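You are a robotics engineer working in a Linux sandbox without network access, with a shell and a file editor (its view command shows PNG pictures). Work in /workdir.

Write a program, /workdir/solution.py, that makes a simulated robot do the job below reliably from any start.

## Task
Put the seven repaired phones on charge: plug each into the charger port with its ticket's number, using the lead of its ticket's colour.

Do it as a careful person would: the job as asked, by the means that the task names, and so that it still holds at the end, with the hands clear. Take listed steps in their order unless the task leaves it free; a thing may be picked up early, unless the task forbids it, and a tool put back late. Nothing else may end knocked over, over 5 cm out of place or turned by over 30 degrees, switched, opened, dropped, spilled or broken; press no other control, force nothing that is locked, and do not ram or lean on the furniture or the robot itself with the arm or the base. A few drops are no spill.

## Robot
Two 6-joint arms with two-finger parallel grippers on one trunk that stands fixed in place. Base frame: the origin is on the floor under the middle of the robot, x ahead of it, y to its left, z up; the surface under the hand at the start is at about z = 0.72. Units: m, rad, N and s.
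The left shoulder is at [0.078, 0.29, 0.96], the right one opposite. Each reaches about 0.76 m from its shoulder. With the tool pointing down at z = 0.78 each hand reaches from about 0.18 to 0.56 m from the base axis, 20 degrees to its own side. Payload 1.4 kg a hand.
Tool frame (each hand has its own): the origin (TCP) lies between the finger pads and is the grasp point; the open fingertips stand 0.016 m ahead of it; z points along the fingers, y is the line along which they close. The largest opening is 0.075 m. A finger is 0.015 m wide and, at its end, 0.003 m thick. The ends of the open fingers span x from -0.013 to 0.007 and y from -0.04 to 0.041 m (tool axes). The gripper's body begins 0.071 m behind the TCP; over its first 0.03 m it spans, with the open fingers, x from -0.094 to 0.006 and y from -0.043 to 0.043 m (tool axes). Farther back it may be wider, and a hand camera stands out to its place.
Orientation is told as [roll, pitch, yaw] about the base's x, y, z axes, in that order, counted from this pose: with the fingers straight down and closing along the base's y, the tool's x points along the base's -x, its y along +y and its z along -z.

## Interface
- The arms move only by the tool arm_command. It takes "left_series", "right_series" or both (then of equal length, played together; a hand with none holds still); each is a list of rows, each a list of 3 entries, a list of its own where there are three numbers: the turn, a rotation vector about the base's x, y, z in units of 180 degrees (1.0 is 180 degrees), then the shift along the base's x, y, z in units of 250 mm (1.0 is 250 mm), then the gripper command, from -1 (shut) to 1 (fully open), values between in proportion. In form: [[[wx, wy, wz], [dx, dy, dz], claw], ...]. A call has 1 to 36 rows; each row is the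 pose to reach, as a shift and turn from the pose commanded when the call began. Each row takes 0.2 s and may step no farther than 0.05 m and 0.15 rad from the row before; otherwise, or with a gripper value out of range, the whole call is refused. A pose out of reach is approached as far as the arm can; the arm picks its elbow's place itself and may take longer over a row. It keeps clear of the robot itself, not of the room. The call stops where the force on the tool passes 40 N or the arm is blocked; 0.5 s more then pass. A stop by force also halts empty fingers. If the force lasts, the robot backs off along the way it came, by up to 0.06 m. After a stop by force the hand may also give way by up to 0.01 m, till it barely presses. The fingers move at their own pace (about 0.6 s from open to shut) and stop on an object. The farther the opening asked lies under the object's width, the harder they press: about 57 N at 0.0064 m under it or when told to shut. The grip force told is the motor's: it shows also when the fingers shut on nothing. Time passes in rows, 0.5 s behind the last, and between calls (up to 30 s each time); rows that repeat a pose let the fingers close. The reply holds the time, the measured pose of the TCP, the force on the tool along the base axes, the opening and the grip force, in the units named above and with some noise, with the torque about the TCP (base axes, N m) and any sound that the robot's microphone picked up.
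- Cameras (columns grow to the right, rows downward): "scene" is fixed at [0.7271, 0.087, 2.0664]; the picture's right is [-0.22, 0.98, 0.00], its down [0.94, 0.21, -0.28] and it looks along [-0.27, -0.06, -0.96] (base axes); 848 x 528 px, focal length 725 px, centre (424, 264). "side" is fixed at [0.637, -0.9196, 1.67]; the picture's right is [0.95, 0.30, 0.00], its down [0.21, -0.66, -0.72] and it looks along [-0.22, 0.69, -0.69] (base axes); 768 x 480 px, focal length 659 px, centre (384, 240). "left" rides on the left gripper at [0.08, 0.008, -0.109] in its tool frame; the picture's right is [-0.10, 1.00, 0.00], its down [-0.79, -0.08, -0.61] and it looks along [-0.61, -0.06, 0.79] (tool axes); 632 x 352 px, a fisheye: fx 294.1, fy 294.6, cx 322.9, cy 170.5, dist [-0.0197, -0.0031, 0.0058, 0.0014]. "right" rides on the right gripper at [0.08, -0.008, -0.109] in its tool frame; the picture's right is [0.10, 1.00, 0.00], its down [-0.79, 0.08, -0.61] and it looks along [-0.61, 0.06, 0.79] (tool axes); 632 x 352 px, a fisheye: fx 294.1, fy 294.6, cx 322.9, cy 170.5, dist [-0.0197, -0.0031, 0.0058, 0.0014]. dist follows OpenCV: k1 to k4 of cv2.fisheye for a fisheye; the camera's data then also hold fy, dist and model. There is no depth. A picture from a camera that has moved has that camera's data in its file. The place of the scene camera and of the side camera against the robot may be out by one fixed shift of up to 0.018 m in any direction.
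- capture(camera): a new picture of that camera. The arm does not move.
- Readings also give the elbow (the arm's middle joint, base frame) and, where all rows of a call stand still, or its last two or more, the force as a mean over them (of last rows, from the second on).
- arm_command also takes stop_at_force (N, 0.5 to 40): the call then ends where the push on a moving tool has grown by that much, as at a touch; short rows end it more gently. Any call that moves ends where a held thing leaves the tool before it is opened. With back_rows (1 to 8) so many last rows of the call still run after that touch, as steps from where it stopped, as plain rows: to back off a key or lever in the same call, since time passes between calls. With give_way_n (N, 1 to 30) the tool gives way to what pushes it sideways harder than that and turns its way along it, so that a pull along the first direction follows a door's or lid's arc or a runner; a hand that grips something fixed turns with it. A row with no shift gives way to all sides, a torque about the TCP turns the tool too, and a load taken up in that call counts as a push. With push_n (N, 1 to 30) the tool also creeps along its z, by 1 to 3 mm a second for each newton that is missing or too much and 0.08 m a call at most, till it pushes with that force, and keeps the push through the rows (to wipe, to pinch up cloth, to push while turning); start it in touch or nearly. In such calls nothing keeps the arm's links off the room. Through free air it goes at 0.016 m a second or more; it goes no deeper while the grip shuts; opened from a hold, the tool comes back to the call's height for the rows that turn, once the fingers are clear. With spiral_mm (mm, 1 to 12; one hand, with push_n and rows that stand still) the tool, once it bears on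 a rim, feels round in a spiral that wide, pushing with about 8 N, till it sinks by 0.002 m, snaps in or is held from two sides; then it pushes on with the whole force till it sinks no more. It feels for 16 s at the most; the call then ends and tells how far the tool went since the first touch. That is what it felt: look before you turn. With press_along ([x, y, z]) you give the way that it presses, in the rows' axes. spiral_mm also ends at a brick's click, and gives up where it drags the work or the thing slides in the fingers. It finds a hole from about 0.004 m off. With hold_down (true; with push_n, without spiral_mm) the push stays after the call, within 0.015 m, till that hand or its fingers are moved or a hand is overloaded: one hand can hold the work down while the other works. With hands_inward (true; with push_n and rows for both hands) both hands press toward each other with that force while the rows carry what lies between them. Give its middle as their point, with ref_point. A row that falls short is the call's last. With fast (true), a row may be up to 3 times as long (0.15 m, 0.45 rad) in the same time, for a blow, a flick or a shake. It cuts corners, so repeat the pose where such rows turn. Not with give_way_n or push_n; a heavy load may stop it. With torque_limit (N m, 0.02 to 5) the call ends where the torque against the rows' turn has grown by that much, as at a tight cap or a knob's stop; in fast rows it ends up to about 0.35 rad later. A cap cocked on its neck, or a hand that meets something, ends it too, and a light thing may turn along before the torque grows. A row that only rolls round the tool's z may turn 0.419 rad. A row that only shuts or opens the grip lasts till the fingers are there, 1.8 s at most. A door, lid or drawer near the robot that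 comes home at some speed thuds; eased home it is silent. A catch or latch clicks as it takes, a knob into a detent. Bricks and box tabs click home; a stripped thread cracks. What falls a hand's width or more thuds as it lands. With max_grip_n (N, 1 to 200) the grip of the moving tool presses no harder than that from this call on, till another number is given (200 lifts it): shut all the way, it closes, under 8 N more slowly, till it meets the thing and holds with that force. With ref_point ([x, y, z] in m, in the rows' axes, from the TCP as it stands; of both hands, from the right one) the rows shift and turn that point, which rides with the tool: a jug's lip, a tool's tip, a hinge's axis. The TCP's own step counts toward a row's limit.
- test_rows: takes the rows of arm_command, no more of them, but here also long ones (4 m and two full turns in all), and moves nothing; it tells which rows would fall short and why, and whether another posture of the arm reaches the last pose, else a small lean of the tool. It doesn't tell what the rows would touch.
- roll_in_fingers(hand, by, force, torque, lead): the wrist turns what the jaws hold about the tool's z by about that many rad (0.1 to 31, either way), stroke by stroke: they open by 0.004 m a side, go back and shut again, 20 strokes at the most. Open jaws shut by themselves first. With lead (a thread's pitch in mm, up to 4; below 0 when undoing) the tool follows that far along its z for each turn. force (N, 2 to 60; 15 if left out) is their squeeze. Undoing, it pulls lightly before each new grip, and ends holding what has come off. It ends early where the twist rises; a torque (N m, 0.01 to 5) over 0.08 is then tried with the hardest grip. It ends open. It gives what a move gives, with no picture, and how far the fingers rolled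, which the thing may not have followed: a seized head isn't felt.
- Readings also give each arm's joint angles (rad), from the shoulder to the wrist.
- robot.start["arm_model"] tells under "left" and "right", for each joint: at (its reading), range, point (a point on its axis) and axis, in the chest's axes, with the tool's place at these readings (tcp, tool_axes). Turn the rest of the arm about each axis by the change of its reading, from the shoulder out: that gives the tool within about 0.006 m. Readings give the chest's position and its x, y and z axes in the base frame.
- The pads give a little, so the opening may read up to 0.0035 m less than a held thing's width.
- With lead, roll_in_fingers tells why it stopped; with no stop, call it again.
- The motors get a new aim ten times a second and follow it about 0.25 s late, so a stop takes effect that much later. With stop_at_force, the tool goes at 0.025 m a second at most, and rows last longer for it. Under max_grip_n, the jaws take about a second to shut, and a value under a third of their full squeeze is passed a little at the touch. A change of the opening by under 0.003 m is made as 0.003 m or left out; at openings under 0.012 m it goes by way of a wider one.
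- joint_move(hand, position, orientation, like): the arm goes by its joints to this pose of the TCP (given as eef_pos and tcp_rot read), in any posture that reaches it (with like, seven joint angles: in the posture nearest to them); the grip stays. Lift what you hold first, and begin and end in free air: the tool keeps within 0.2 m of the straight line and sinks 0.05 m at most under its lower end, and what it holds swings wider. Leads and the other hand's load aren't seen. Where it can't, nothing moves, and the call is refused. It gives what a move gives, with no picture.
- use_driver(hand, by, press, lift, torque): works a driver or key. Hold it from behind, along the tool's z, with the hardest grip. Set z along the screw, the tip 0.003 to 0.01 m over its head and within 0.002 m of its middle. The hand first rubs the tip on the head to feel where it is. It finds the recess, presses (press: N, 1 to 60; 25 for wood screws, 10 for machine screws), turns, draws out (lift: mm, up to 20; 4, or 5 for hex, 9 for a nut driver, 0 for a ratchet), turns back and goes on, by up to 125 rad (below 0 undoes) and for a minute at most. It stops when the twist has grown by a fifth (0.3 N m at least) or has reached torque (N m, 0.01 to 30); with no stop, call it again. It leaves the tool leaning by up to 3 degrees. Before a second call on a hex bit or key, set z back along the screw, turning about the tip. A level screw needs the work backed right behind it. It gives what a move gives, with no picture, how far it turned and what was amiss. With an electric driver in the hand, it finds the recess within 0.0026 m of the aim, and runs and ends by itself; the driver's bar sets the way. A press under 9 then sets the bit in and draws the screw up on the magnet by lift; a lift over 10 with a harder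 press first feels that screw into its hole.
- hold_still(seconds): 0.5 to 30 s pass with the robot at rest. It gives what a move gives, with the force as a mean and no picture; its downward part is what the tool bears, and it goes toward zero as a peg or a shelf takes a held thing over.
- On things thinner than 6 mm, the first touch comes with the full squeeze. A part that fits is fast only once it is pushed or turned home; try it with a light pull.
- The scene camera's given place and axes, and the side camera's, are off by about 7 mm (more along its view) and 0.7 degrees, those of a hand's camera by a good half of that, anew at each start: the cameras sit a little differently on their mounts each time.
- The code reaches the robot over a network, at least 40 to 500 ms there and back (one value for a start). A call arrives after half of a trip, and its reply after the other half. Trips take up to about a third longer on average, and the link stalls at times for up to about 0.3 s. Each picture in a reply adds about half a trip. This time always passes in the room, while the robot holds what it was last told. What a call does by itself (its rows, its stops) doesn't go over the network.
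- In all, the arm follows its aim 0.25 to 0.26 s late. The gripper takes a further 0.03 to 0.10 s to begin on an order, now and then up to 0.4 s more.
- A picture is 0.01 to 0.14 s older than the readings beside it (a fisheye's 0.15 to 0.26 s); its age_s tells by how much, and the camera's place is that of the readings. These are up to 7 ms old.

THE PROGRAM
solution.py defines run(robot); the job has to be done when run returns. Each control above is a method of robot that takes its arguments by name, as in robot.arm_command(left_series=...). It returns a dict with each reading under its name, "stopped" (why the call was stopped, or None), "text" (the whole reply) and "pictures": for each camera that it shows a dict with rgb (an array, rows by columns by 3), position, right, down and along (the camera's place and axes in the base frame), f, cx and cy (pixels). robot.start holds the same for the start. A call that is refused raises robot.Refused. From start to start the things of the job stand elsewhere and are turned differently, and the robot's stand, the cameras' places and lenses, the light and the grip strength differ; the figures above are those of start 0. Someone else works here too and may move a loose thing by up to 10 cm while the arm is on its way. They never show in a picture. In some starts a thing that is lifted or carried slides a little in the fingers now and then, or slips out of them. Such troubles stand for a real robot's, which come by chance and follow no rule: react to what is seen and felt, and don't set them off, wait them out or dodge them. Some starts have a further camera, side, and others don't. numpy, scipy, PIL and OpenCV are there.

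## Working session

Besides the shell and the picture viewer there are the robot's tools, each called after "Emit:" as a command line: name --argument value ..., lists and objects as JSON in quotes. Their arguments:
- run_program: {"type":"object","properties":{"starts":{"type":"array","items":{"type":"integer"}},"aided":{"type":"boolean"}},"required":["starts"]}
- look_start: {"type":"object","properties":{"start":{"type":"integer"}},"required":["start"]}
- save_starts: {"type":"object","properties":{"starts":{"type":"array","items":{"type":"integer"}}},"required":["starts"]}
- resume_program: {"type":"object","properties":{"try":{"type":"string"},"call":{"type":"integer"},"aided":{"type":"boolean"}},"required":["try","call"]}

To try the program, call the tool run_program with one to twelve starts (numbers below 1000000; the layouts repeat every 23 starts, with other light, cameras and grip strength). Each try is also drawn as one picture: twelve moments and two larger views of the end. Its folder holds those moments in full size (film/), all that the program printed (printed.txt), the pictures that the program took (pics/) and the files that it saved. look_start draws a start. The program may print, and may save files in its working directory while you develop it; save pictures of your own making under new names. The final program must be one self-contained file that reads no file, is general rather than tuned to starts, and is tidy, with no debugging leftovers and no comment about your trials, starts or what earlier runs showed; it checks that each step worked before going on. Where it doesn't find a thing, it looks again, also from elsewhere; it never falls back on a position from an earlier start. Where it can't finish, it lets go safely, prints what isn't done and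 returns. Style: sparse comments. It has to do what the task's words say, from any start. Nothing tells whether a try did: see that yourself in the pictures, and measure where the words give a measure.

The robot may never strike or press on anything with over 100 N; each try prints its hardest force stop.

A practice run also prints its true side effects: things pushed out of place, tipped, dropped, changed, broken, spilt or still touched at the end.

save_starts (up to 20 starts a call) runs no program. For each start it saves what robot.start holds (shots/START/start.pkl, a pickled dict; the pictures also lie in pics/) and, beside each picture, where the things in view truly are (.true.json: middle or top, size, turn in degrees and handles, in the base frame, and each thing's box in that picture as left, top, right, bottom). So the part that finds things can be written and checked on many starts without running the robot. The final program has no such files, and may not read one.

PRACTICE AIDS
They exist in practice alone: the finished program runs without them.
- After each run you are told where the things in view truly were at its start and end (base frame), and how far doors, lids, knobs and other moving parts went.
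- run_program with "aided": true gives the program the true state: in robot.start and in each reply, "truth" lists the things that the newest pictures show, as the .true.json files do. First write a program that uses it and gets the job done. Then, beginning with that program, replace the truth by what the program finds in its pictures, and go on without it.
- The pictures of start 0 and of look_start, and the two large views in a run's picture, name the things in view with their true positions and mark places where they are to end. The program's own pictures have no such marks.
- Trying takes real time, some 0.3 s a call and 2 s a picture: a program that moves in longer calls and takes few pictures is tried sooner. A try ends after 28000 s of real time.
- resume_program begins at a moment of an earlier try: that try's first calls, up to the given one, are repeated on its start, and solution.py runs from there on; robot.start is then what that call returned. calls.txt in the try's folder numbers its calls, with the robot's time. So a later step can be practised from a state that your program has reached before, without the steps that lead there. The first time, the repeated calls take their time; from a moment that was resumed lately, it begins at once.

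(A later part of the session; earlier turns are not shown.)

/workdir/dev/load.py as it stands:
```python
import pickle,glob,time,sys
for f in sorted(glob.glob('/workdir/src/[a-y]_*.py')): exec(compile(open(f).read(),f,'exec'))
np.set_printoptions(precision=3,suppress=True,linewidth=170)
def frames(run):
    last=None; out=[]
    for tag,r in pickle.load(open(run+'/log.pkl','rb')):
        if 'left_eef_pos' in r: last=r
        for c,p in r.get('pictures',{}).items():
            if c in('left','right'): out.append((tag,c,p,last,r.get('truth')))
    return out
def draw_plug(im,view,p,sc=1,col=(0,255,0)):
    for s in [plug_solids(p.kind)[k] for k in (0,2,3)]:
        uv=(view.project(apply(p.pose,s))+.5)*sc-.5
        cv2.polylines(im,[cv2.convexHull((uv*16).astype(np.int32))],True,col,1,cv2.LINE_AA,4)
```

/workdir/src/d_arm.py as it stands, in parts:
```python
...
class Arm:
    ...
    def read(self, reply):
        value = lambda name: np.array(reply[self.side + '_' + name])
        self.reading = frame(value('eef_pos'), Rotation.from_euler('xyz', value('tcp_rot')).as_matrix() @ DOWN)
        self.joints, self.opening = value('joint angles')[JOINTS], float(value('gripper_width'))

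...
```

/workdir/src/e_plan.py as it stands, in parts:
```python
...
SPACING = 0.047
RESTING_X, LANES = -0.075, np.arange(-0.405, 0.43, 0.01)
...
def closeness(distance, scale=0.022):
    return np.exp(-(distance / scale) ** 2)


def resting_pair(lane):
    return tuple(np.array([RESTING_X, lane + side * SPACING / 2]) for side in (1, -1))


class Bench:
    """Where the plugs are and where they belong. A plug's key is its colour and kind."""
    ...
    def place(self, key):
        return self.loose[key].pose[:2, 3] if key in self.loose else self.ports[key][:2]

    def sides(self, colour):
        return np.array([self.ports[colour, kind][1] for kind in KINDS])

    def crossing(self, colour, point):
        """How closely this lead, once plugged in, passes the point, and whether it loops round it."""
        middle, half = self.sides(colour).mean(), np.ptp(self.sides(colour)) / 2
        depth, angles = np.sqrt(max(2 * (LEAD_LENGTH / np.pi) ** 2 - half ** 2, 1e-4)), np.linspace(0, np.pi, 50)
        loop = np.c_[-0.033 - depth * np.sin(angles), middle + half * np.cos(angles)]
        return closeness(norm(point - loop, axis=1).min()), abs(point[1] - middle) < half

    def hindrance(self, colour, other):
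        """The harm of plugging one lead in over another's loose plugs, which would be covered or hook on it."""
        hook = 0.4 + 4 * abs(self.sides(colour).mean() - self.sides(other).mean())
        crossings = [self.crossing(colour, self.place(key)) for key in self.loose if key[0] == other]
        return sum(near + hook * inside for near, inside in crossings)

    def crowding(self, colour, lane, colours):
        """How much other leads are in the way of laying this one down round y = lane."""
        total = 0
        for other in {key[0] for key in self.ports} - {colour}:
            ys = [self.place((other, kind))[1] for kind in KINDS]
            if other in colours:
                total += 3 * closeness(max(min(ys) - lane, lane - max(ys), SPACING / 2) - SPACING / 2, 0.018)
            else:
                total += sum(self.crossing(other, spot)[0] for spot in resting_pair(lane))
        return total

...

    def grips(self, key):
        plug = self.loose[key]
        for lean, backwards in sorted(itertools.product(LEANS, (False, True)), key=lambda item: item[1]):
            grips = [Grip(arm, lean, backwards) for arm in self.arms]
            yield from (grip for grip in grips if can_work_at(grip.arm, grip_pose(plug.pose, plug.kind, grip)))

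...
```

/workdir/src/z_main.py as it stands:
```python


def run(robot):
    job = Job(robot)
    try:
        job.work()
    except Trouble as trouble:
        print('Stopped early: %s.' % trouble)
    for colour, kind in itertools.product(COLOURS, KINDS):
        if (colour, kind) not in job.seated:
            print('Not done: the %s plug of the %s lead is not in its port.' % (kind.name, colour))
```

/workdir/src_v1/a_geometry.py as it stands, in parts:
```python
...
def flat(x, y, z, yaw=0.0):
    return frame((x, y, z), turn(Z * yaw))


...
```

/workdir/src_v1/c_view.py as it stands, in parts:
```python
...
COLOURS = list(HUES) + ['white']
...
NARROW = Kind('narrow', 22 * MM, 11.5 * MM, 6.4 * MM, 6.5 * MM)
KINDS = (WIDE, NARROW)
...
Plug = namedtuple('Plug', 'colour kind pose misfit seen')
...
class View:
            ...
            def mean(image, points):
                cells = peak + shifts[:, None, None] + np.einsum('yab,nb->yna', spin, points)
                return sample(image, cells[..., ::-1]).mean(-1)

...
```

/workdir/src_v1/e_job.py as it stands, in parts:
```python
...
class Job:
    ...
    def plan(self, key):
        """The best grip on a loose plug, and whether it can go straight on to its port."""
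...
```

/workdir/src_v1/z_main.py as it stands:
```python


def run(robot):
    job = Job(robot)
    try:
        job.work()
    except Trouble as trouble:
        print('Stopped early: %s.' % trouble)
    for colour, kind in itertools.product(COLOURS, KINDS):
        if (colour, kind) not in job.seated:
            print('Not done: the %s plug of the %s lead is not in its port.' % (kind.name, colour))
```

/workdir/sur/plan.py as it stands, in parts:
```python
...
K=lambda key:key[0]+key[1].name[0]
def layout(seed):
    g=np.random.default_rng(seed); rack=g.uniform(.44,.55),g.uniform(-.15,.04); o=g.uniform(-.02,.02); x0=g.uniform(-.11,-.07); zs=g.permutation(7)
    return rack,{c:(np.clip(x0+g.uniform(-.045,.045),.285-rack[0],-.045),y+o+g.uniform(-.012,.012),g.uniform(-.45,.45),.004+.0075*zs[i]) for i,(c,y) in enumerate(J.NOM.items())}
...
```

View /workdir/v/a.png

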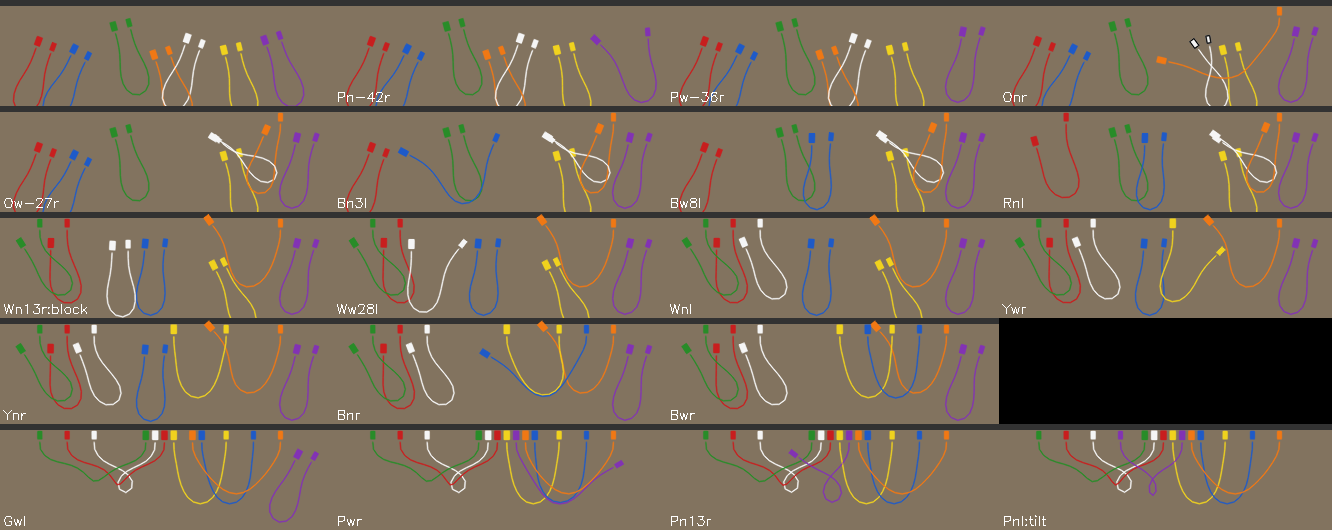

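```bash
cd /workdir; python3 - <<'EOF'
s=open('src/e_plan.py').read()
i,j=s.index("    def crowding(self"),s.index("    def grips(self")
s=s[:i]+'''    def crowding(self, lane, other):
        """How much a lead is in the way of laying another one down round y = lane."""
        if all((other, kind) in self.seated for kind in KINDS):
            return sum(self.crossing(other, spot)[0] for spot in resting_pair(lane))
        ys = [self.place((other, kind))[1] for kind in KINDS]
        return 3 * closeness(max(min(ys) - lane, lane - max(ys), SPACING / 2) - SPACING / 2)

    def home_lane(self, colour, colours):
        """The lane before a lead's phone, if it has yet to go there and wait for a lead that lies farther in."""
        phone = self.sides(colour)[1]
        waits = any(0 < self.sides(other)[1] / phone < 1 for other in colours)
        return phone + SPACING / 2 if waits and (colour, NARROW) not in self.seated else None

    def next_errand(self, colours):
        """A lead and a target for each end, None being its port.

        A lead is plugged in at both ends only when it won't lie over loose ones. Till then the leads
        are sorted: each goes to its phone once there is room, or aside to make room for others."""
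        homes, options = {colour: self.home_lane(colour, colours) for colour in colours}, []
        for colour in colours:
            others = [other for other in colours if other != colour]
            crowding = lambda lane: sum(self.crowding(lane, other) for other in COLOURS if other != colour)
            harm = sum(self.hindrance(colour, other) for other in others)
            options.append((harm + abs(self.sides(colour)[1]), colour, (None, None)))
            if self.sortings[colour] >= 2 or any((colour, kind) in self.seated for kind in KINDS):
                continue
            if homes[colour] is not None:
                options.append((0.65 + crowding(homes[colour]), colour, (resting_pair(homes[colour])[0], None)))
            in_way = sum(self.crowding(homes[other], colour) for other in others if homes[other] is not None)
            now, middle = np.mean([self.place((colour, kind))[1] for kind in KINDS]), self.sides(colour).mean()
            for lane in LANES[(abs(LANES - now) > 0.06) & (in_way > 0.5)]:
                detour = abs(lane - now) + abs(middle - lane) - abs(middle - now)
                under = max(self.crossing(other, spot)[0] for other in others for spot in resting_pair(lane)
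                            if homes[other] is None) if None in (homes[other] for other in others) else 0
                cost = 0.9 + crowding(lane) + 0.3 * detour + 0.2 * under - 0.01 * in_way
                options.append((cost, colour, resting_pair(lane)))
        _, colour, targets = min(options, key=lambda option: option[0])
        self.sortings[colour] += targets[0] is not None
        return colour, {kind: target for kind, target in zip(KINDS, targets) if (colour, kind) not in self.seated}

'''+s[j:]
open('src/e_plan.py','w').write(s)
EOF
cat > sur/abs.py <<'EOF'
exec(open('/workdir/sur/plan.py').read().split("if __name__")[0])
def seq(seed,shuffle=False):
    rack,L=layout(seed); b=Bench([]); g=np.random.default_rng(seed)
    cols=list(J.NOM); src=list(g.permutation(cols)) if shuffle else cols
    for c,c2 in zip(cols,src):
        x,y,yaw,_=L[c2]
        for k,sg in zip(KINDS,(1,-1)):
            b.ports[c,k]=J.PORT[K((c,k))][:3,3]+X*k.length/2; b.loose[c,k]=Plug(c,k,flat(x-sg*.0235*np.sin(yaw),y+sg*.0235*np.cos(yaw),0),0,1)
    out=[]
    while len(b.seated)<14:
        cs=[c for c in COLOURS if any((c,k) not in b.seated for k in KINDS)]; c,t=b.next_errand(cs); v=list(t.values())
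        h=sum(b.hindrance(c,o) for o in cs if o!=c)
        out.append(c[0].upper()+(('!'*(h>.4)) if v[0] is None else 'p' if v[1] is None else '%d'%round(100*(v[0][1]+v[1][1])/2)))
        for k,p in t.items():
            if p is None: b.seated.add((c,k)); del b.loose[c,k]
            else: b.loose[c,k]=Plug(c,k,flat(*(p+g.normal(0,.004,2)),0),0,1)
    return ' '.join(out)
if __name__=='__main__':
    for k,v in Counter(seq(s) for s in range(40)).most_common(): print(v,k)
    print([seq(s,True) for s in range(4)])
EOF
time python3 sur/abs.py
```

```text
Traceback (most recent call last):
  File "/workdir/sur/abs.py", line 19, in <module>
    for k,v in Counter(seq(s) for s in range(40)).most_common(): print(v,k)
               ~~~~~~~^^^^^^^^^^^^^^^^^^^^^^^^^^^
  File "/workdir/sur/abs.py", line 19, in <genexpr>
    for k,v in Counter(seq(s) for s in range(40)).most_common(): print(v,k)
                       ~~~^^^
  File "/workdir/sur/abs.py", line 13, in seq
    out.append(c[0].upper()+(('!'*(h>.4)) if v[0] is None else 'p' if v[1] is None else '%d'%round(100*(v[0][1]+v[1][1])/2)))
                              ~~~^^~~~~~
TypeError: can't multiply sequence by non-int of type 'numpy.bool'

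real	0m0.877s
user	0m0.960s
sys	0m0.080s
```

```bash
cd /workdir; ls; ls src dev sur; wc -l src/*.py; cat dev/build.sh
```

```text
__pycache__
dev
pics
runs
shots
solution.py
src
src_v1
start0
sur
v
dev:
all011.pkl
am0.py
ba0.py
ba1.pkl
ba1.py
base0.py
base1.py
build.sh
c1.py
d1.py
em0.py
em1.py
f1.py
f2.pkl
f2.py
fing.py
geo.py
kin.py
load.py
lock0.py
locks.pkl
mont.py
o1.py
p1.pkl
p1.py
p2.py
p3.py
p4.py
q1.py
raw.py
reach.py
s1.py
sm.py
st.py
t1.py
t2.py
t3.py
t4.py
tail.py
top.py
top2.py
trk.py
vn.py
x1.py
x2.py
x3.py
zoom.py

src:
a_geometry.py
b_rack.py
c_view.py
d_arm.py
e_plan.py
g_job.py
z_main.py

sur:
abs.py
cal.py
e1.py
e2.py
h2.py
job.py
model.py
plan.py
r1.py
  208 src/a_geometry.py
  103 src/b_rack.py
  194 src/c_view.py
  182 src/d_arm.py
  216 src/e_plan.py
  443 src/g_job.py
   11 src/z_main.py
 1357 total
#!/bin/bash
# build.sh [main file]
cd /workdir; cat src/[a-y]_*.py ${1:-src/z_main.py} dev/tail.py > solution.py; python3 -m py_compile solution.py
```

```bash
cd /workdir; cat src/a_geometry.py src/b_rack.py
```

```text
"""Puts the seven repaired phones on charge.

All planning is done in the rack's frame: origin on the table under the middle of the
charger's face, x into the rack, y to the left, z up. The hand cameras find their own
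pose in that frame from the rack's edges, so the arms' reading errors drop out.
"""
import itertools
from collections import Counter, namedtuple
from contextlib import suppress

import cv2
import numpy as np
from scipy.optimize import least_squares, linear_sum_assignment
from scipy.spatial.transform import Rotation

MM = 0.001
X, Y, Z = np.eye(3)
SIDES = {'left': 1, 'right': -1}
TABLE_HEIGHT = 0.72
inv = np.linalg.inv
norm = np.linalg.norm


# ---------------------------------------------------------------- geometry

def turn(vector):
    return Rotation.from_rotvec(vector).as_matrix()


def rotvec(matrix):
    return Rotation.from_matrix(matrix).as_rotvec()


def frame(position=(0, 0, 0), axes=np.eye(3)):
    pose = np.eye(4)
    pose[:3, :3], pose[:3, 3] = axes, position
    return pose


def flat(x, y, z, yaw=0.0):
    return frame((x, y, z), turn(Z * yaw))


def apply(pose, points):
    return np.asarray(points, float) @ pose[:3, :3].T + pose[:3, 3]


def nudged(pose, step):
    """The pose turned about its own origin by step[:3] and shifted by step[3:]."""
    return frame(pose[:3, 3] + step[3:], turn(step[:3]) @ pose[:3, :3])


def shifted(pose, shift):
    return frame(pose[:3, 3] + shift, pose[:3, :3])


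def gap(goal, pose):
    return np.r_[rotvec(goal[:3, :3] @ pose[:3, :3].T), goal[:3, 3] - pose[:3, 3]]


def heading(pose):
    return np.arctan2(pose[1, 0], pose[0, 0])


def squared(axes):
    u, _, v = np.linalg.svd(np.array(axes, float))
    return u @ v


def ramp(value, low, high):
    return np.clip((value - low) / (high - low), 0, 1)


def sample(image, uv):
    grid = uv.astype(np.float32).reshape(len(uv), -1, 2)
    values = cv2.remap(image, grid[..., 0], grid[..., 1], cv2.INTER_LINEAR)
    return values.reshape(uv.shape[:-1] + image.shape[2:])


def grown(mask, pixels):
    kernel = cv2.getStructuringElement(cv2.MORPH_ELLIPSE, (2 * pixels + 1,) * 2)
    return cv2.dilate(mask.astype(np.uint8), kernel) > 0


class Lens:
    def __init__(self, picture):
        self.focal = np.array([picture['f'], picture['fy']])
        self.centre = np.array([picture['cx'], picture['cy']])
        self.terms = np.r_[picture['dist'][::-1], 1.0]
        rows, columns = np.indices(picture['rgb'].shape[:2])
        m = (np.dstack([columns, rows]) - self.centre) / self.focal
        radius = norm(m, axis=2) + 1e-9
        angle = radius
        for _ in range(6):
            angle = radius / np.polyval(self.terms, angle ** 2)
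        self.rays = np.dstack([m * (np.sin(angle) / radius)[..., None], np.cos(angle)])
        self.rim = radius > 1.04
        self.rim[[0, 1, -2, -1]] = self.rim[:, [0, 1, -2, -1]] = True

    def project(self, pose, points):
        q = (points - pose[:3, 3]) @ pose[:3, :3]
        radius = np.hypot(q[..., 0], q[..., 1]) + 1e-12
        angle = np.arctan2(radius, q[..., 2])
        scale = angle * np.polyval(self.terms, angle ** 2) / radius
        return q[..., :2] * scale[..., None] * self.focal + self.centre


# ---------------------------------------------------------------- edge fitting

Edges = namedtuple('Edges', 'points along bright part')


def edges_of(lines):
    """Sample points on lines given as (from, to, bright side, count, part)."""
    rows = []
    for a, b, bright, count, part in lines:
        a, b = np.array(a, float), np.array(b, float)
        rows += [(a + (b - a) * (k + 1) / (count + 1), (b - a) / norm(b - a), bright, part)
                 for k in range(count)]
    return Edges(*map(np.array, zip(*rows)))


def rectangle(middle, u, v, sign, counts, part):
    lines = []
    for s in (1, -1):
        lines.append((middle + s * v - u, middle + s * v + u, -s * sign * v / norm(v), counts[0], part))
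        lines.append((middle + s * u - v, middle + s * u + v, -s * sign * u / norm(u), counts[1], part))
    return lines


def edge_normals(lens, pose, edges):
    uv = lens.project(pose, edges.points)
    along = lens.project(pose, edges.points + 1e-4 * edges.along) - uv
    bright = lens.project(pose, edges.points + 1e-4 * edges.bright) - uv
    normal = along[:, ::-1] * [-1, 1] / norm(along, axis=1, keepdims=True)
    return uv, normal * np.sign((normal * bright).sum(1))[:, None]


def edge_offsets(grey, uv, normal, reach):
    """How far along each normal the picture's edge lies, and how clear it is."""
    steps = np.arange(-reach - 1, reach + 1.01, 0.5)
    profile = sample(grey, uv[:, None] + steps[None, :, None] * normal[:, None])
    rise, steps, i = profile[:, 4:] - profile[:, :-4], steps[2:-2], np.arange(len(uv))
    k = np.argmax((rise * np.exp(-0.5 * (steps / reach) ** 2))[:, 1:-1], 1) + 1
    for _ in range(2):
        k = np.clip(k + (rise[i, k + 1] > rise[i, k]) - (rise[i, k - 1] > rise[i, k]), 1, len(steps) - 2)
    a, b, c = rise[i, k - 1], rise[i, k], rise[i, k + 1]
    offset = steps[k] + 0.25 * (a - c) / np.minimum(a - 2 * b + c, -1e-6)
    return offset.clip(-reach, reach), ramp(b / (profile[i, k + 2] + 25), 0.08, 0.38) * (b >= a) * (b >= c)


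EdgeFit = namedtuple('EdgeFit', 'pose information matched share')


def fit_edges(lens, grey, pose, edges, spread, reaches=(7, 5, 4, 3, 2, 2), guess=None):
    """The camera pose near `pose` at which the model's edges lie on the picture's."""
    step = np.zeros(6) if guess is None else gap(guess, pose)
    prior = np.diag(np.repeat(spread, 3) ** -2.0)
    if len(edges.points) < 10:
        return EdgeFit(pose, prior, 0, 0.0)
    for reach in reaches:
        uv, normal = edge_normals(lens, nudged(pose, step), edges)
        offset, clear = edge_offsets(grey, uv, normal, reach)
        slope = np.array([((lens.project(nudged(pose, step + d), edges.points) - uv) * normal).sum(1)
                          for d in 1e-5 * np.eye(6)]).T / 1e-5
        change = np.zeros(6)
        for _ in range(6):
            weight = clear / (1 + ((offset - slope @ change) * 4 / reach) ** 2) ** 2
            information = slope.T @ (slope * weight[:, None]) + prior
            change = np.linalg.solve(information, slope.T @ (weight * offset) - prior @ step)
        step = step + change
    matched = (clear > 0.2) & (abs(offset - slope @ change) < 0.8)
    return EdgeFit(nudged(pose, step), information, matched.sum(), matched.mean())


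def grey_of(rgb):
    return cv2.GaussianBlur(rgb.max(2).astype(np.float32), (0, 0), 0.6)


# ---------------------------------------------------------------- fingers

FINGER_BACK = MM * np.array([(5.45, 2.86, 13.9), (5.7, 7.6, -13.7), (6.0, 20.45, -45)])
FINGER_FRONT = MM * np.array([(-5.7, 0, 13.9), (-22, 0.3, -5), (-52, 2.45, -38)])
FINGER_TIP = MM * np.array([5.45, 0, 13.9])


def finger_edges(opening):
    lines = []
    for s in (1, -1):
        back, front, tip = [(p + Y * opening / 2) * [1, s, 1] for p in (FINGER_BACK, FINGER_FRONT, FINGER_TIP)]
        lines += [(back[k], back[k + 1], s * Y, 7, 'back') for k in (0, 1)]
        lines += [(front[k], front[k + 1], -s * Y, 7, 'front') for k in (0, 1)]
        lines.append((tip + s * Y * MM, back[0] - s * Y * MM, Z, 3, 'tip'))
    return edges_of(lines)


def finger_mask(lens, mount, opening):
    mask = np.zeros(lens.rim.shape, np.uint8)
    root = MM * np.array([(6, 25, -55), (6, 26, -70), (6, 0, -70), (-60, 2, -60), (-30, 25, -60)])
    ends = (np.vstack([FINGER_TIP, FINGER_BACK[:2], FINGER_FRONT[:2]]),
            np.vstack([FINGER_BACK[1:], FINGER_FRONT[1:], root]))
    for s, corners in itertools.product((1, -1), ends):
        uv = lens.project(mount, (corners + Y * opening / 2) * [1, s, 1])
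        cv2.fillConvexPoly(mask, cv2.convexHull((uv * 16).astype(np.int32)), 1, shift=4)
    top = lens.project(mount, MM * np.array([0, 0, -62.0]))
    mask[int(top[1]):, 110:530] = 1
    return (mask > 0) | lens.rim


# ---------------------------------------------------------------- rack

CHARGER = MM * np.array([(0, -107.3, 20.1), (148.6, 107.3, 58.3)])
BASE_FRONT, BASE_ENDS = 14.1 * MM, (-0.3655, 0.4475)
PHONE_Y = [0.157 + 0.08165 * k for k in (3, 2, 1, 0)] + [-0.157 - 0.08165 * k for k in (0, 1, 2)]
TICKET_X, TICKET_Z, TICKET_HALF = 48.1 * MM, 31.45 * MM, (31.5 * MM, 25.4 * MM)


def charger_port(number):
    return MM * np.array([0, (4 - number) * 28.0, 31.3])


def phone_port(slot):
    return np.array([-0.8 * MM, PHONE_Y[slot], 25.1 * MM])


def ticket_pose(slot, skew):
    return flat(TICKET_X, PHONE_Y[slot], TICKET_Z, skew)


def rack_edges(skews):
    (x0, _, z0), (x1, y, z1) = CHARGER
    lines = [((x0, -y, z0), (x0, y, z0), Z, 24, 'charger'), ((x1, -y, z1), (x1, y, z1), -X, 12, 'charger'),
             ((BASE_FRONT, BASE_ENDS[0], 0), (BASE_FRONT, BASE_ENDS[1], 0), -X, 60, 'base')]
    for s in (1, -1):
        lines += [((x0, s * y, z0), (x0, s * y, z1), -s * Y, 5, 'flank'),
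                  ((x0, s * y, z1), (x1, s * y, z1), -s * Y, 8, 'flank')]
    for k, skew in enumerate(skews):
        u, v, _, middle = ticket_pose(k, skew)[:3].T
        lines += rectangle(middle, u * TICKET_HALF[0], v * TICKET_HALF[1], 1, (6, 6), 'ticket %d' % k)
        lines += rectangle(charger_port(k + 1), Y * 6.75 * MM, Z * 2.87 * MM, -1, (3, 1), 'port')
        lines += rectangle(phone_port(k), Y * 4.3 * MM, Z * 1.2 * MM, -1, (3, 1), 'socket')
    return edges_of(lines)


def behind_charger(eye, points):
    ray = eye - points
    a, b = (CHARGER[0] + 0.5 * MM - points) / ray, (CHARGER[1] - 0.5 * MM - points) / ray
    enter, leave = np.minimum(a, b).max(-1), np.maximum(a, b).min(-1)
    return (enter < leave) & (leave > 0)


def in_sight(edges, lens, pose, hidden):
    eye, points, part = pose[:3, 3], edges.points, edges.part
    ray = eye - points
    face_size = -ray[:, 0] / (ray ** 2).sum(1)
    seen = sample((~hidden).astype(np.float32), lens.project(pose, points)) > 0.99
    seen &= ~behind_charger(eye, points)
    seen &= (part != 'flank') | (ray[:, 1] * points[:, 1] < 0)
    seen &= (part != 'base') | (ray[:, 2] * BASE_FRONT < -ray[:, 0] * 0.017)
    seen &= ((part != 'socket') | (face_size > 3.3)) & ((part != 'port') | (face_size > 1.7))
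    return Edges(*(column[seen] for column in edges))


def best_aim(lens, grey, pose, edges, hidden, reach):
    """The turn of the camera, up to `reach` pixels, that best lays the edges on the picture."""
    if len(edges.points) < 10:
        return pose
    uv, normal = edge_normals(lens, pose, edges)
    soft = cv2.GaussianBlur(np.log(grey + 25), (0, 0), 2)
    slope = np.dstack([cv2.Sobel(soft, -1, 1, 0), cv2.Sobel(soft, -1, 0, 1)]) / 8
    slope *= (~hidden / (norm(slope, axis=2) + 0.05))[..., None]
    angles = np.arange(-reach, reach + 1, 2) / lens.focal[0]
    turns = np.array(list(itertools.product(angles, angles, angles[::2])))
    flow = np.array([lens.project(pose @ frame(axes=turn(d)), edges.points) - uv for d in 1e-4 * np.eye(3)]) / 1e-4
    score = (sample(slope, uv + np.einsum('tk,knd->tnd', turns, flow)) * normal).sum((1, 2))
    return pose @ frame(axes=turn(turns[score.argmax()]))


def track_rack(lens, grey, pose, edges, hidden, spread, reach):
    guess = best_aim(lens, grey, pose, in_sight(edges, lens, pose, hidden), hidden, reach) if reach else pose
    return fit_edges(lens, grey, pose, in_sight(edges, lens, guess, hidden), spread, guess=guess)


def find_rack(lens, grey, pose, edges, hidden):
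    """Searches the whole table for the rack's pattern of light and dark; `pose` is in the base frame."""
    cell, corner = 0.008, np.array([-0.06, -0.42, 0])
    x, y = np.meshgrid(np.arange(corner[0], 0.17, cell), np.arange(corner[1], 0.5, cell), indexing='ij')
    pattern = np.zeros(x.shape, np.float32)
    pattern[(x < -0.02) | (y < BASE_ENDS[0] - 0.015) | (y > BASE_ENDS[1] + 0.015)] = 0.5
    pattern[(x > 0) & (x < 0.14) & (y > BASE_ENDS[0]) & (y < BASE_ENDS[1]) & (abs(y) > 0.14)] = -1
    pattern[(x > 0.01) & (x < 0.15) & (abs(y) < 0.09)] = 1
    for middle in PHONE_Y:
        pattern[(abs(x - TICKET_X) < TICKET_HALF[0]) & (abs(y - middle) < TICKET_HALF[1])] = 1
    light = np.log(grey + 8)
    level = np.percentile(light[:150][~hidden[:150]], [8, 60]).mean()
    light = cv2.GaussianBlur((np.tanh(4 * (light - level)) * ~hidden).astype(np.float32), (0, 0), 1.5)
    x, y = np.meshgrid(np.arange(0.2, 0.95, cell), np.arange(-0.85, 0.85, cell), indexing='ij')
    grid, tilts, found = np.dstack([x, y, np.full(x.shape, TICKET_Z)]), np.radians([-6, -3, 0, 3, 6]), []
    for yaw, roll, pitch in itertools.product(np.radians(np.arange(-20, 21, 4)), tilts, tilts):
        camera = inv(flat(0, 0, TABLE_HEIGHT, yaw)) @ nudged(pose, np.r_[roll, pitch, 0, 0, 0, 0])
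        match = cv2.matchTemplate(sample(light, lens.project(camera, grid)), pattern, cv2.TM_CCORR)
        at = np.unravel_index(match.argmax(), match.shape)
        found.append((match[at], shifted(camera, corner - grid[at] * [1, 1, 0])))
    fits = []
    for _, camera in sorted(found, key=lambda item: -item[0])[:4]:
        for reach in (10, 0):
            fit = track_rack(lens, grey, camera, edges, hidden, (0.06, 0.03), reach)
            camera = fit.pose
        fits.append(fit)
    return max(fits, key=lambda fit: fit.matched)
```

```bash
cd /workdir; cat src/c_view.py src/d_arm.py
```

```text
# ---------------------------------------------------------------- leads in a picture

HUES = {'green': -2.6, 'yellow': -1.53, 'orange': -0.75, 'red': 0.0, 'purple': 1.18, 'blue': 2.03}
COLOURS = list(HUES) + ['white']
TABLE_ZONE = ((-0.34, 0.008), (-0.48, 0.56))

Kind = namedtuple('Kind', 'name length width height shell')
WIDE = Kind('wide', 25 * MM, 15.5 * MM, 7.6 * MM, 10 * MM)
NARROW = Kind('narrow', 22 * MM, 11.5 * MM, 6.4 * MM, 6.5 * MM)
KINDS = (WIDE, NARROW)
SLEEVE = (9 * MM, 3.6 * MM, 2.6 * MM)

Plug = namedtuple('Plug', 'colour kind pose misfit seen')


def hue_of(tone):
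    """Nearest hue and saturation of colours that are given relative to the table's."""
    hue = np.arctan2(tone[..., 2] - tone[..., 1], tone[..., 0] - tone[..., 1])
    nearest = np.cos(hue[..., None] - np.array(list(HUES.values()), np.float32)).argmax(-1)
    return nearest, np.ptp(tone, axis=-1) / (tone.max(-1) + 0.05)


def plug_solids(kind):
    """Corners of a plug's body, top face, sleeve and metal shell; the origin is the body's middle."""
    box = np.array(list(itertools.product((1, -1), repeat=3))) / 2
    ring = np.array([(0, np.cos(a), np.sin(a)) for a in np.arange(8) * np.pi / 4])
    body, end = box * kind[1:4], X * kind.length / 2
    sleeve = np.vstack([ring * SLEEVE[1] - end, ring * SLEEVE[2] - end - X * SLEEVE[0]])
    shell = box * [kind.shell, 0.72 * kind.width, 0.5 * kind.height] + end + X * kind.shell / 2
    return body, body[::2], sleeve, shell


def outside(corners, pixels):
    """Signed distance of pixels from the convex outline of the corners."""
    hull = corners[cv2.convexHull(corners.astype(np.float32), returnPoints=False)[:, 0]]
    side = np.roll(hull, -1, 0) - hull
    normal = side[:, ::-1] * [1, -1] / (norm(side, axis=1, keepdims=True) + 1e-9)
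    return (pixels @ normal.T - (hull * normal).sum(1)).max(1)


class View:
    """A hand camera's picture, with the camera's pose in the rack's frame."""

    def __init__(self, lens, rgb, pose, fingers):
        self.lens, self.rgb, self.pose, self.fingers = lens, rgb, pose, fingers
        rays = lens.rays @ pose[:3, :3].T
        ground = pose[:3, 3] - rays * (pose[2, 3] / np.minimum(rays[..., 2:], -1e-3))
        self.open = ~grown(fingers, 1)
        self.below_ports = ground[..., 0] * pose[2, 3] < 0.018 * (ground[..., 0] - pose[0, 3])
        self.table = self.open.copy()
        for axis, (low, high) in enumerate(TABLE_ZONE):
            self.table &= (ground[..., axis] > low) & (ground[..., axis] < high)
        middle = self.table & (ground[..., 0] > -0.24) & (ground[..., 1] > -0.4) & (ground[..., 1] < 0.48)
        self.tone = self.relative_to_table(rgb, middle if middle.sum() > 500 else ~fingers)
        nearest, saturation = hue_of(self.tone)
        lit = ramp(self.tone.max(2), 0.2, 0.35)
        strong = grown((saturation * lit > 0.42) & ~fingers, 2)
        tint = ramp(saturation, 0.04, 0.65) * lit * strong
        self.share = {colour: (tint * (nearest == k)).astype(np.float32) for k, colour in enumerate(HUES)}
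        red, blue = self.tone[..., 0], self.tone[..., 2]
        pale = ramp((blue - red) / (blue + 0.05), 0.03, 0.15) * ~strong
        self.pale = pale * ramp(blue, 0.28, 0.42)
        self.share['white'] = (pale * ramp(blue, 0.4, 0.8) + ramp(blue, 1.15, 1.75) * ~strong) / 2
        self.leads = sum(self.share.values())

    def relative_to_table(self, rgb, where):
        usual = np.median(rgb[where], 0)
        plain = self.table & (abs(np.log((rgb + 1.0) / usual)).max(2) < 0.35)
        small = np.where(plain[..., None], rgb, usual).astype(np.uint8)[::4, ::4]
        local = cv2.resize(cv2.medianBlur(np.ascontiguousarray(small), 19).astype(np.float32), rgb.shape[1::-1])
        return rgb / (cv2.GaussianBlur(local, (0, 0), 8) + 1)

    def project(self, points):
        return self.lens.project(self.pose, points)

    def at(self, image, points):
        return sample(image.astype(np.float32, copy=False), self.project(points))

    def fit_plug(self, colour, kind, guess, moves=((X * MM, Y * MM), (Z / 20,)), raised=False):
        """Lays a plug's outline on the picture; other leads and the fingers may hide part of it."""
        solids, levels, image = plug_solids(kind), (1, 0, 1, 0), self.share[colour]
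        known = (self.open if raised else self.table) * (1 - ramp(self.leads - image, 0.2, 0.6))
        if colour == 'white' and raised:
            levels, image, known = (1, 0, 1, 0.3), self.pale, known * self.below_ports
        elif colour == 'white':
            levels = (0.55, 1, 0.9, 0.25)
        steps = np.array([np.r_[0, 0, 0, d] for d in moves[0]] + [np.r_[w, 0, 0, 0] for w in moves[1]])
        state = np.zeros(len(steps))
        outline = lambda v, solid: self.project(apply(nudged(guess, v @ steps), solid))
        for margin in (4 * MM, 2.5 * MM):
            box = outline(state, solids[0] + np.sign(solids[0]) * [margin, margin, margin / 3])
            region = cv2.fillConvexPoly(np.zeros(known.shape, np.uint8), cv2.convexHull(box.round().astype(np.int32)), 1)
            rows, columns = np.nonzero(region * known)
            if len(rows) < 40:
                return Plug(colour, kind, guess, 9.0, 0.0)
            pixels, weight, share = np.c_[columns, rows], known[rows, columns], image[rows, columns]

            def cover(v):
                model = np.max([level * (0.5 - 0.5 * np.tanh(outside(outline(v, solid), pixels)))
                                for solid, level in zip(solids, levels) if level], 0)
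                return model * np.clip((weight * model) @ share / ((weight * model) @ model + 1e-6), 0.7, 1.05)

            state = least_squares(lambda v: np.r_[weight * (cover(v) - share), 0.05 * v], state,
                                  max_nfev=12, xtol=0.01, ftol=1e-3).x
        model, body = cover(state), outline(state, solids[0])
        misfit = weight @ (model - share) ** 2 / (weight @ model ** 2 + 1)
        seen = weight[outside(body, pixels) < 0].sum() / cv2.contourArea(cv2.convexHull(body.astype(np.float32)))
        return Plug(colour, kind, nudged(guess, state @ steps), misfit, min(seen, 1.0))

    def plugs(self, colour, near=None, radius=0.05):
        """Fits of both kinds at every spot where a plug of this colour may lie on the table."""
        cell = 1.5 * MM
        zone = TABLE_ZONE if near is None else [(c - radius - 0.04, c + radius + 0.04) for c in near[:2]]
        x, y = np.meshgrid(np.arange(*zone[0], cell), np.arange(*zone[1], cell), indexing='ij')
        own = ramp(self.share[colour], 0.1, 0.6) * self.table
        layers = [self.at(own, np.dstack([x, y, 0 * x + z * MM])) for z in (1.2, 3.5, 5.8)]
        solid, low = np.min(layers, 0), layers[1]
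        blobs = cv2.GaussianBlur(solid, (0, 0), 3.5 * MM / cell)
        peaks = np.argwhere((blobs > 0.5) & (blobs == cv2.dilate(blobs, np.ones((11, 11)))))
        inner = np.array(list(itertools.product((-8, -4, 0, 4, 8), (-4, 0, 4))))
        outer = np.array([(a, b) for a in (-8, -3, 3, 8) for b in (-10.5, 10.5)] + [(16, -4), (16, 0), (16, 4)]
                         + [(-17, 7), (-17, -7)])
        tail = np.array([(-15, 0), (-18, 0), (-21, 0), (-24, 0)])
        yaws = np.arange(36) * np.pi / 18
        spin = np.array([turn(Z * a)[:2, :2] for a in yaws]) * MM / cell
        shifts = np.array(list(itertools.product(range(-4, 5, 2), repeat=2)))
        found = []
        for peak in sorted(peaks, key=lambda p: -blobs[tuple(p)])[:10]:
            def mean(image, points):
                cells = peak + shifts[:, None, None] + np.einsum('yab,nb->yna', spin, points)
                return sample(image, cells[..., ::-1]).mean(-1)

            score = mean(solid, inner) - mean(solid, outer) + 0.5 * mean(low, tail)
            s, a = np.unravel_index(score.argmax(), score.shape)
            spot = np.array([zone[0][0], zone[1][0]]) + (peak + shifts[s]) * cell
            if score[s, a] > 0.6 and all(norm(spot - fits[0].pose[:2, 3]) > 0.012 for fits in found):
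                found.append([self.fit_plug(colour, kind, flat(*spot, kind.height / 2, yaws[a])) for kind in KINDS])
        return found

    def clutter(self, pose, xs, ys, ignore=None):
        """The share of a patch, given in mm in the pose's axes, that leads cover or that can't be seen."""
        x, y = np.meshgrid(xs, ys)
        points = apply(flat(*pose[:2, 3], 2 * MM, heading(pose)), MM * np.dstack([x, y, 0 * x]))
        leads = self.at(self.leads - self.share.get(ignore, 0), points)
        return np.mean(ramp(leads, 0.25, 0.6) + 0.3 * (1 - self.at(self.open, points)))


# ---------------------------------------------------------------- tickets

GLYPHS = """
....###.... ...####.... ...#####... ......###.. ..#######.. ....###.... .#########.
..#####.... ..#######.. ..#######.. .....####.. .########.. ...######.. .#########.
.######.... .###..###.. .###..###.. ....#####.. .###....... ..###.###.. ......####.
..#.###.... .###...###. ..#....###. ....#####.. .###....... .###....... ......###..
....###.... .......##.. .......##.. ...##.###.. .###.###... .###....... ......###..
....###.... ......###.. ....#####.. ..###.###.. .########.. .#######... .....###...
....###.... .....###... ....####... ..##..###.. .#########. .########.. .....###...
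....###.... ....####... ....#####.. .##...###.. ..#....###. .###...###. ....###....
....###.... ...###..... .......###. .##...###.. .......###. .###...###. ....###....
....###.... ..###...... .##....###. ########### .......###. .###...###. ...###.....
....###.... ..###...... .###..####. ......####. .###...###. .###...##.. ...###.....
.#########. .#########. .########.. ......###.. ..#######.. ..#######.. ...###.....
.#########. .#########. ..######... .......##.. ..######... ...#####... ...###.....
"""
DIGITS = np.array([[[c == '#' for c in word] for word in line.split()]
                   for line in GLYPHS.strip().splitlines()], float).swapaxes(0, 1)

Ticket = namedtuple('Ticket', 'colour number skew clarity')


def read_ticket(view, slot):
    """Colour, number and skew of one ticket, or None where it can't be made out."""
    pose = ticket_pose(slot, 0)
    edges = edges_of(rectangle(pose[:3, 3], X * TICKET_HALF[0], Y * TICKET_HALF[1], 1, (8, 8), 'ticket'))
    hidden = view.at(grown(view.fingers, 2), edges.points) > 0
    if hidden.any() or behind_charger(view.pose[:3, 3], edges.points).any():
        return None
    uv, normal = edge_normals(view.lens, view.pose, edges)
    offset, clear = edge_offsets(grey_of(view.rgb), uv, normal, 3)
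    moves = (np.cross(Z, edges.points - pose[:3, 3]), X, Y, edges.bright)
    slope = np.array([((view.project(edges.points + 1e-4 * m) - uv) * normal).sum(1) / 1e-4 for m in moves]).T
    skew = np.linalg.lstsq(slope * clear[:, None], offset * clear, rcond=None)[0][0]
    x, y = np.meshgrid(np.arange(13, -26, -1) * MM, np.arange(19, -20, -1) * MM, indexing='ij')
    patch = view.at(view.tone, apply(ticket_pose(slot, skew), np.dstack([x, y, 0 * x])))
    paper = np.median(patch[:, [0, -1]], (0, 1))
    ink = norm(patch - paper, axis=2)[:, 3:-3].reshape(13, 3, 11, 3).mean((1, 3))
    likeness = np.array([np.corrcoef(ink.ravel(), digit.ravel())[0, 1] for digit in DIGITS])
    second, best = np.sort(likeness)[-2:]
    if not (best > 0.7 and best - second > 0.05):
        return None
    nearest, saturation = hue_of(paper)
    return Ticket(COLOURS[nearest] if saturation > 0.38 else 'white', likeness.argmax() + 1, skew, best)


# ---------------------------------------------------------------- arms

JOINTS = [0, 1, 3, 4, 5, 6]
STIFFNESS = np.array([80, 80, 80, 10, 10, 10.0])
DOWN = np.diag([-1.0, 1.0, -1.0])
FULL_OPENING = 0.075
BODY_FRONT, BODY_TOP = 0.203, 0.895
RANGES = {'left': (-0.16, 0.47), 'right': (-0.45, 0.20)}


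class Trouble(Exception):
    """A step that didn't work and may be tried again."""


def hand(x, y, z, yaw=0.0, lean=25):
    """A tool pose with the fingers leaning forward by `lean` degrees."""
    return frame((x, y, z), turn(Z * yaw) @ turn(-Y * np.radians(lean)) @ DOWN)


def camera_pose(picture):
    return frame(picture['position'], squared(np.transpose([picture[k] for k in ('right', 'down', 'along')])))


class Chain:
    def __init__(self, model, chest):
        self.home, self.limits, points, axes = (np.array(model[k])[JOINTS] for k in ('at', 'range', 'point', 'axis'))
        self.points, self.axes = points + chest, axes / norm(axes, axis=1, keepdims=True)
        self.tool = frame(np.add(model['tcp'], chest), squared(model['tool_axes']).T)

    def forward(self, joints):
        pose, axes, points = np.eye(4), [], []
        for axis, point, spin in zip(self.axes, self.points, turn(self.axes * (joints - self.home)[:, None])):
            axes.append(pose[:3, :3] @ axis)
            points.append(apply(pose, point))
            pose = pose @ frame(point - spin @ point, spin)
        pose = pose @ self.tool
        return pose, np.c_[axes, np.cross(axes, pose[:3, 3] - points)].T

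    def inverse(self, goal, joints):
        for _ in range(25):
            pose, jacobian = self.forward(joints)
            error = gap(goal, pose)
            if abs(error).max() < 2e-5:
                break
            step = np.linalg.solve(jacobian.T @ jacobian + 1e-5 * np.eye(6), jacobian.T @ error)
            joints = joints + step * min(1, 0.4 / abs(step).max())
        return joints, norm(error)


class Calibration:
    """Kalman filter for the rack's place and for each arm's joint offsets."""

    def __init__(self):
        self.state = np.zeros(28)
        self.variance = np.diag(np.r_[0.3, 0.3, 0.004, 0.3, ([0.03] * 6 + [0.004] * 3 + [0.002] * 3) * 2] ** 2)
        self.state[0] = 0.5

    def parts(self, side, state=None):
        state = self.state if state is None else state
        own = state[4:16] if side == 'left' else state[16:]
        return flat(state[0], state[1], TABLE_HEIGHT + state[2], state[3]), own[:6], nudged(np.eye(4), own[6:])

    def tool(self, arm, state=None):
        rack, offsets, wrist = self.parts(arm.side, state)
        return inv(rack) @ arm.chain.forward(arm.joints + offsets)[0] @ arm.model_error @ wrist

    def update(self, arm, fit):
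        noise = inv(fit.information) + np.diag(np.repeat([0.004, 0.0015], 3) ** 2)
        state = self.state
        for _ in range(3):
            camera = self.tool(arm, state) @ arm.mount
            slope = np.array([gap(self.tool(arm, state + d) @ arm.mount, camera) for d in 1e-5 * np.eye(28)]).T / 1e-5
            gain = self.variance @ slope.T @ inv(slope @ self.variance @ slope.T + noise)
            state = self.state + gain @ (gap(fit.pose, camera) + slope @ (state - self.state))
        self.state, self.variance = state, self.variance - gain @ slope @ self.variance


class Arm:
    def __init__(self, robot, side, calibration):
        self.robot, self.side, self.calibration, self.range = robot, side, calibration, RANGES[side]
        self.chain = Chain(robot.start['arm_model'][side], np.array(robot.start['chest position']))
        self.read(robot.start)
        picture = robot.start['pictures'][side]
        self.lens = Lens(picture)
        self.given_mount = self.mount = inv(self.reading) @ camera_pose(picture)
        self.backdrop = grey_of(picture['rgb'])
        self.commanded, self.claw, self.correction = self.reading, 1.0, np.zeros(6)
        self.held = None

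    def read(self, reply):
        value = lambda name: np.array(reply[self.side + '_' + name])
        self.reading = frame(value('eef_pos'), Rotation.from_euler('xyz', value('tcp_rot')).as_matrix() @ DOWN)
        self.joints, self.opening = value('joint angles')[JOINTS], float(value('gripper_width'))

    @property
    def model_error(self):
        return inv(self.chain.forward(self.joints)[0]) @ self.reading

    @property
    def pose(self):
        """Where the tool truly is, in the rack's frame."""
        return nudged(self.calibration.tool(self), self.correction)

    def solve(self, goal, seed):
        rack, offsets, wrist = self.calibration.parts(self.side)
        joints, miss = self.chain.inverse(rack @ goal @ inv(self.model_error @ wrist), seed + offsets)
        return joints - offsets, miss

    def room(self, goal):
        """How far, in rad, the joints stay from their ends at this pose; below 0 if it's out of reach."""
        joints, miss = self.solve(goal, self.chain.home)
        low, high = self.chain.limits.T
        return -1.0 if miss > 1e-3 else min((joints - low).min(), (high - joints).min(), joints[2] - 0.35)

    def can_reach(self, goal):
        """Whether the joints allow the pose, clear of the robot's body and of the other, parked hand."""
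        camera = apply(self.calibration.parts(self.side)[0] @ goal, self.mount[:3, 3])
        inward = SIDES[self.side] * (goal[1, 3] - self.range[self.side == 'right'])
        return (camera[0] > BODY_FRONT or camera[2] > BODY_TOP) and inward > 0 and self.room(goal) > 0.05

    def command_for(self, goal, force=None, at=None):
        """The command under which the soft joints bring the tool to `goal` while it pushes with `force`."""
        joints, miss = self.solve(nudged(goal, -self.correction), self.joints)
        if miss > 0.01:
            raise Trouble('the %s arm cannot reach there' % self.side)
        if force is not None:
            axes = self.calibration.parts(self.side)[0][:3, :3]
            load = np.r_[axes @ np.cross(goal[:3, :3] @ at, force), axes @ force]
            joints = joints + self.chain.forward(joints)[1].T @ load / STIFFNESS
        return self.chain.forward(joints)[0] @ self.model_error

    def play(self, commands, stride=0.03, rest=2):
        """Runs through the commands; tells whether the arm was stopped, and what was heard."""
        path = [self.commanded]
        for command in commands:
            origin, step = path[-1], gap(command, path[-1])
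            count = int(max(norm(step[3:]) / stride, norm(step[:3]) / 0.12)) + 1
            path += [nudged(origin, step * (k + 1) / count) for k in range(count)]
        path, heard = path[1:] + path[-1:] * rest, ''
        while path:
            steps = [gap(pose, self.commanded) for pose in path[:36]]
            rows = [[list(step[:3] / np.pi), list(step[3:] / 0.25), self.claw] for step in steps]
            reply = self.robot.arm_command(**{self.side + '_series': rows})
            self.read(reply)
            heard += ' '.join(line for line in reply['text'].splitlines() if line.startswith('heard'))
            if reply['stopped'] or 'out of reach' in reply['text']:
                self.commanded = self.reading
                note('STOP', self.side, str(reply['stopped'])[:150], [line[:160] for line in reply['text'].splitlines() if 'reach' in line])  #D
                return True, heard
            self.commanded, path = path[:36][-1], path[36:]
        if heard: note(heard)  #D
        return False, heard

    def move(self, *goals, **pace):
        stopped, _ = self.play([self.command_for(goal) for goal in goals], **pace)
        if stopped:
            raise Trouble('the %s arm was stopped on its way' % self.side)
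        self.commanded = nudged(self.commanded, 0.5 * gap(self.reading, self.commanded))

    def set_jaws(self, opening):
        self.claw = float(np.clip(2 * opening / FULL_OPENING - 1, -1, 1))

    def work_jaws(self, opening):
        self.set_jaws(opening)
        self.play([self.commanded], rest=4)

    def picture(self):
        picture = self.robot.capture(camera=self.side)['pictures'][self.side]
        self.reading = camera_pose(picture) @ inv(self.given_mount)
        if self.opening > FULL_OPENING - MM:
            self.backdrop = np.maximum(self.backdrop, grey_of(picture['rgb']))
        return picture['rgb']

    def find_mount(self):
        """Places the camera on the hand by the open fingers, which stay dark in every picture."""
        fit = fit_edges(self.lens, self.backdrop, self.given_mount, finger_edges(FULL_OPENING), (0.005, 0.004),
                        (22, 16, 12, 8, 5, 4, 3, 2, 2))
        note('mount', self.side, fit.share, gap(fit.pose, self.given_mount) * 1e3)  #D
        if fit.share > 0.6:
            self.mount = fit.pose
```

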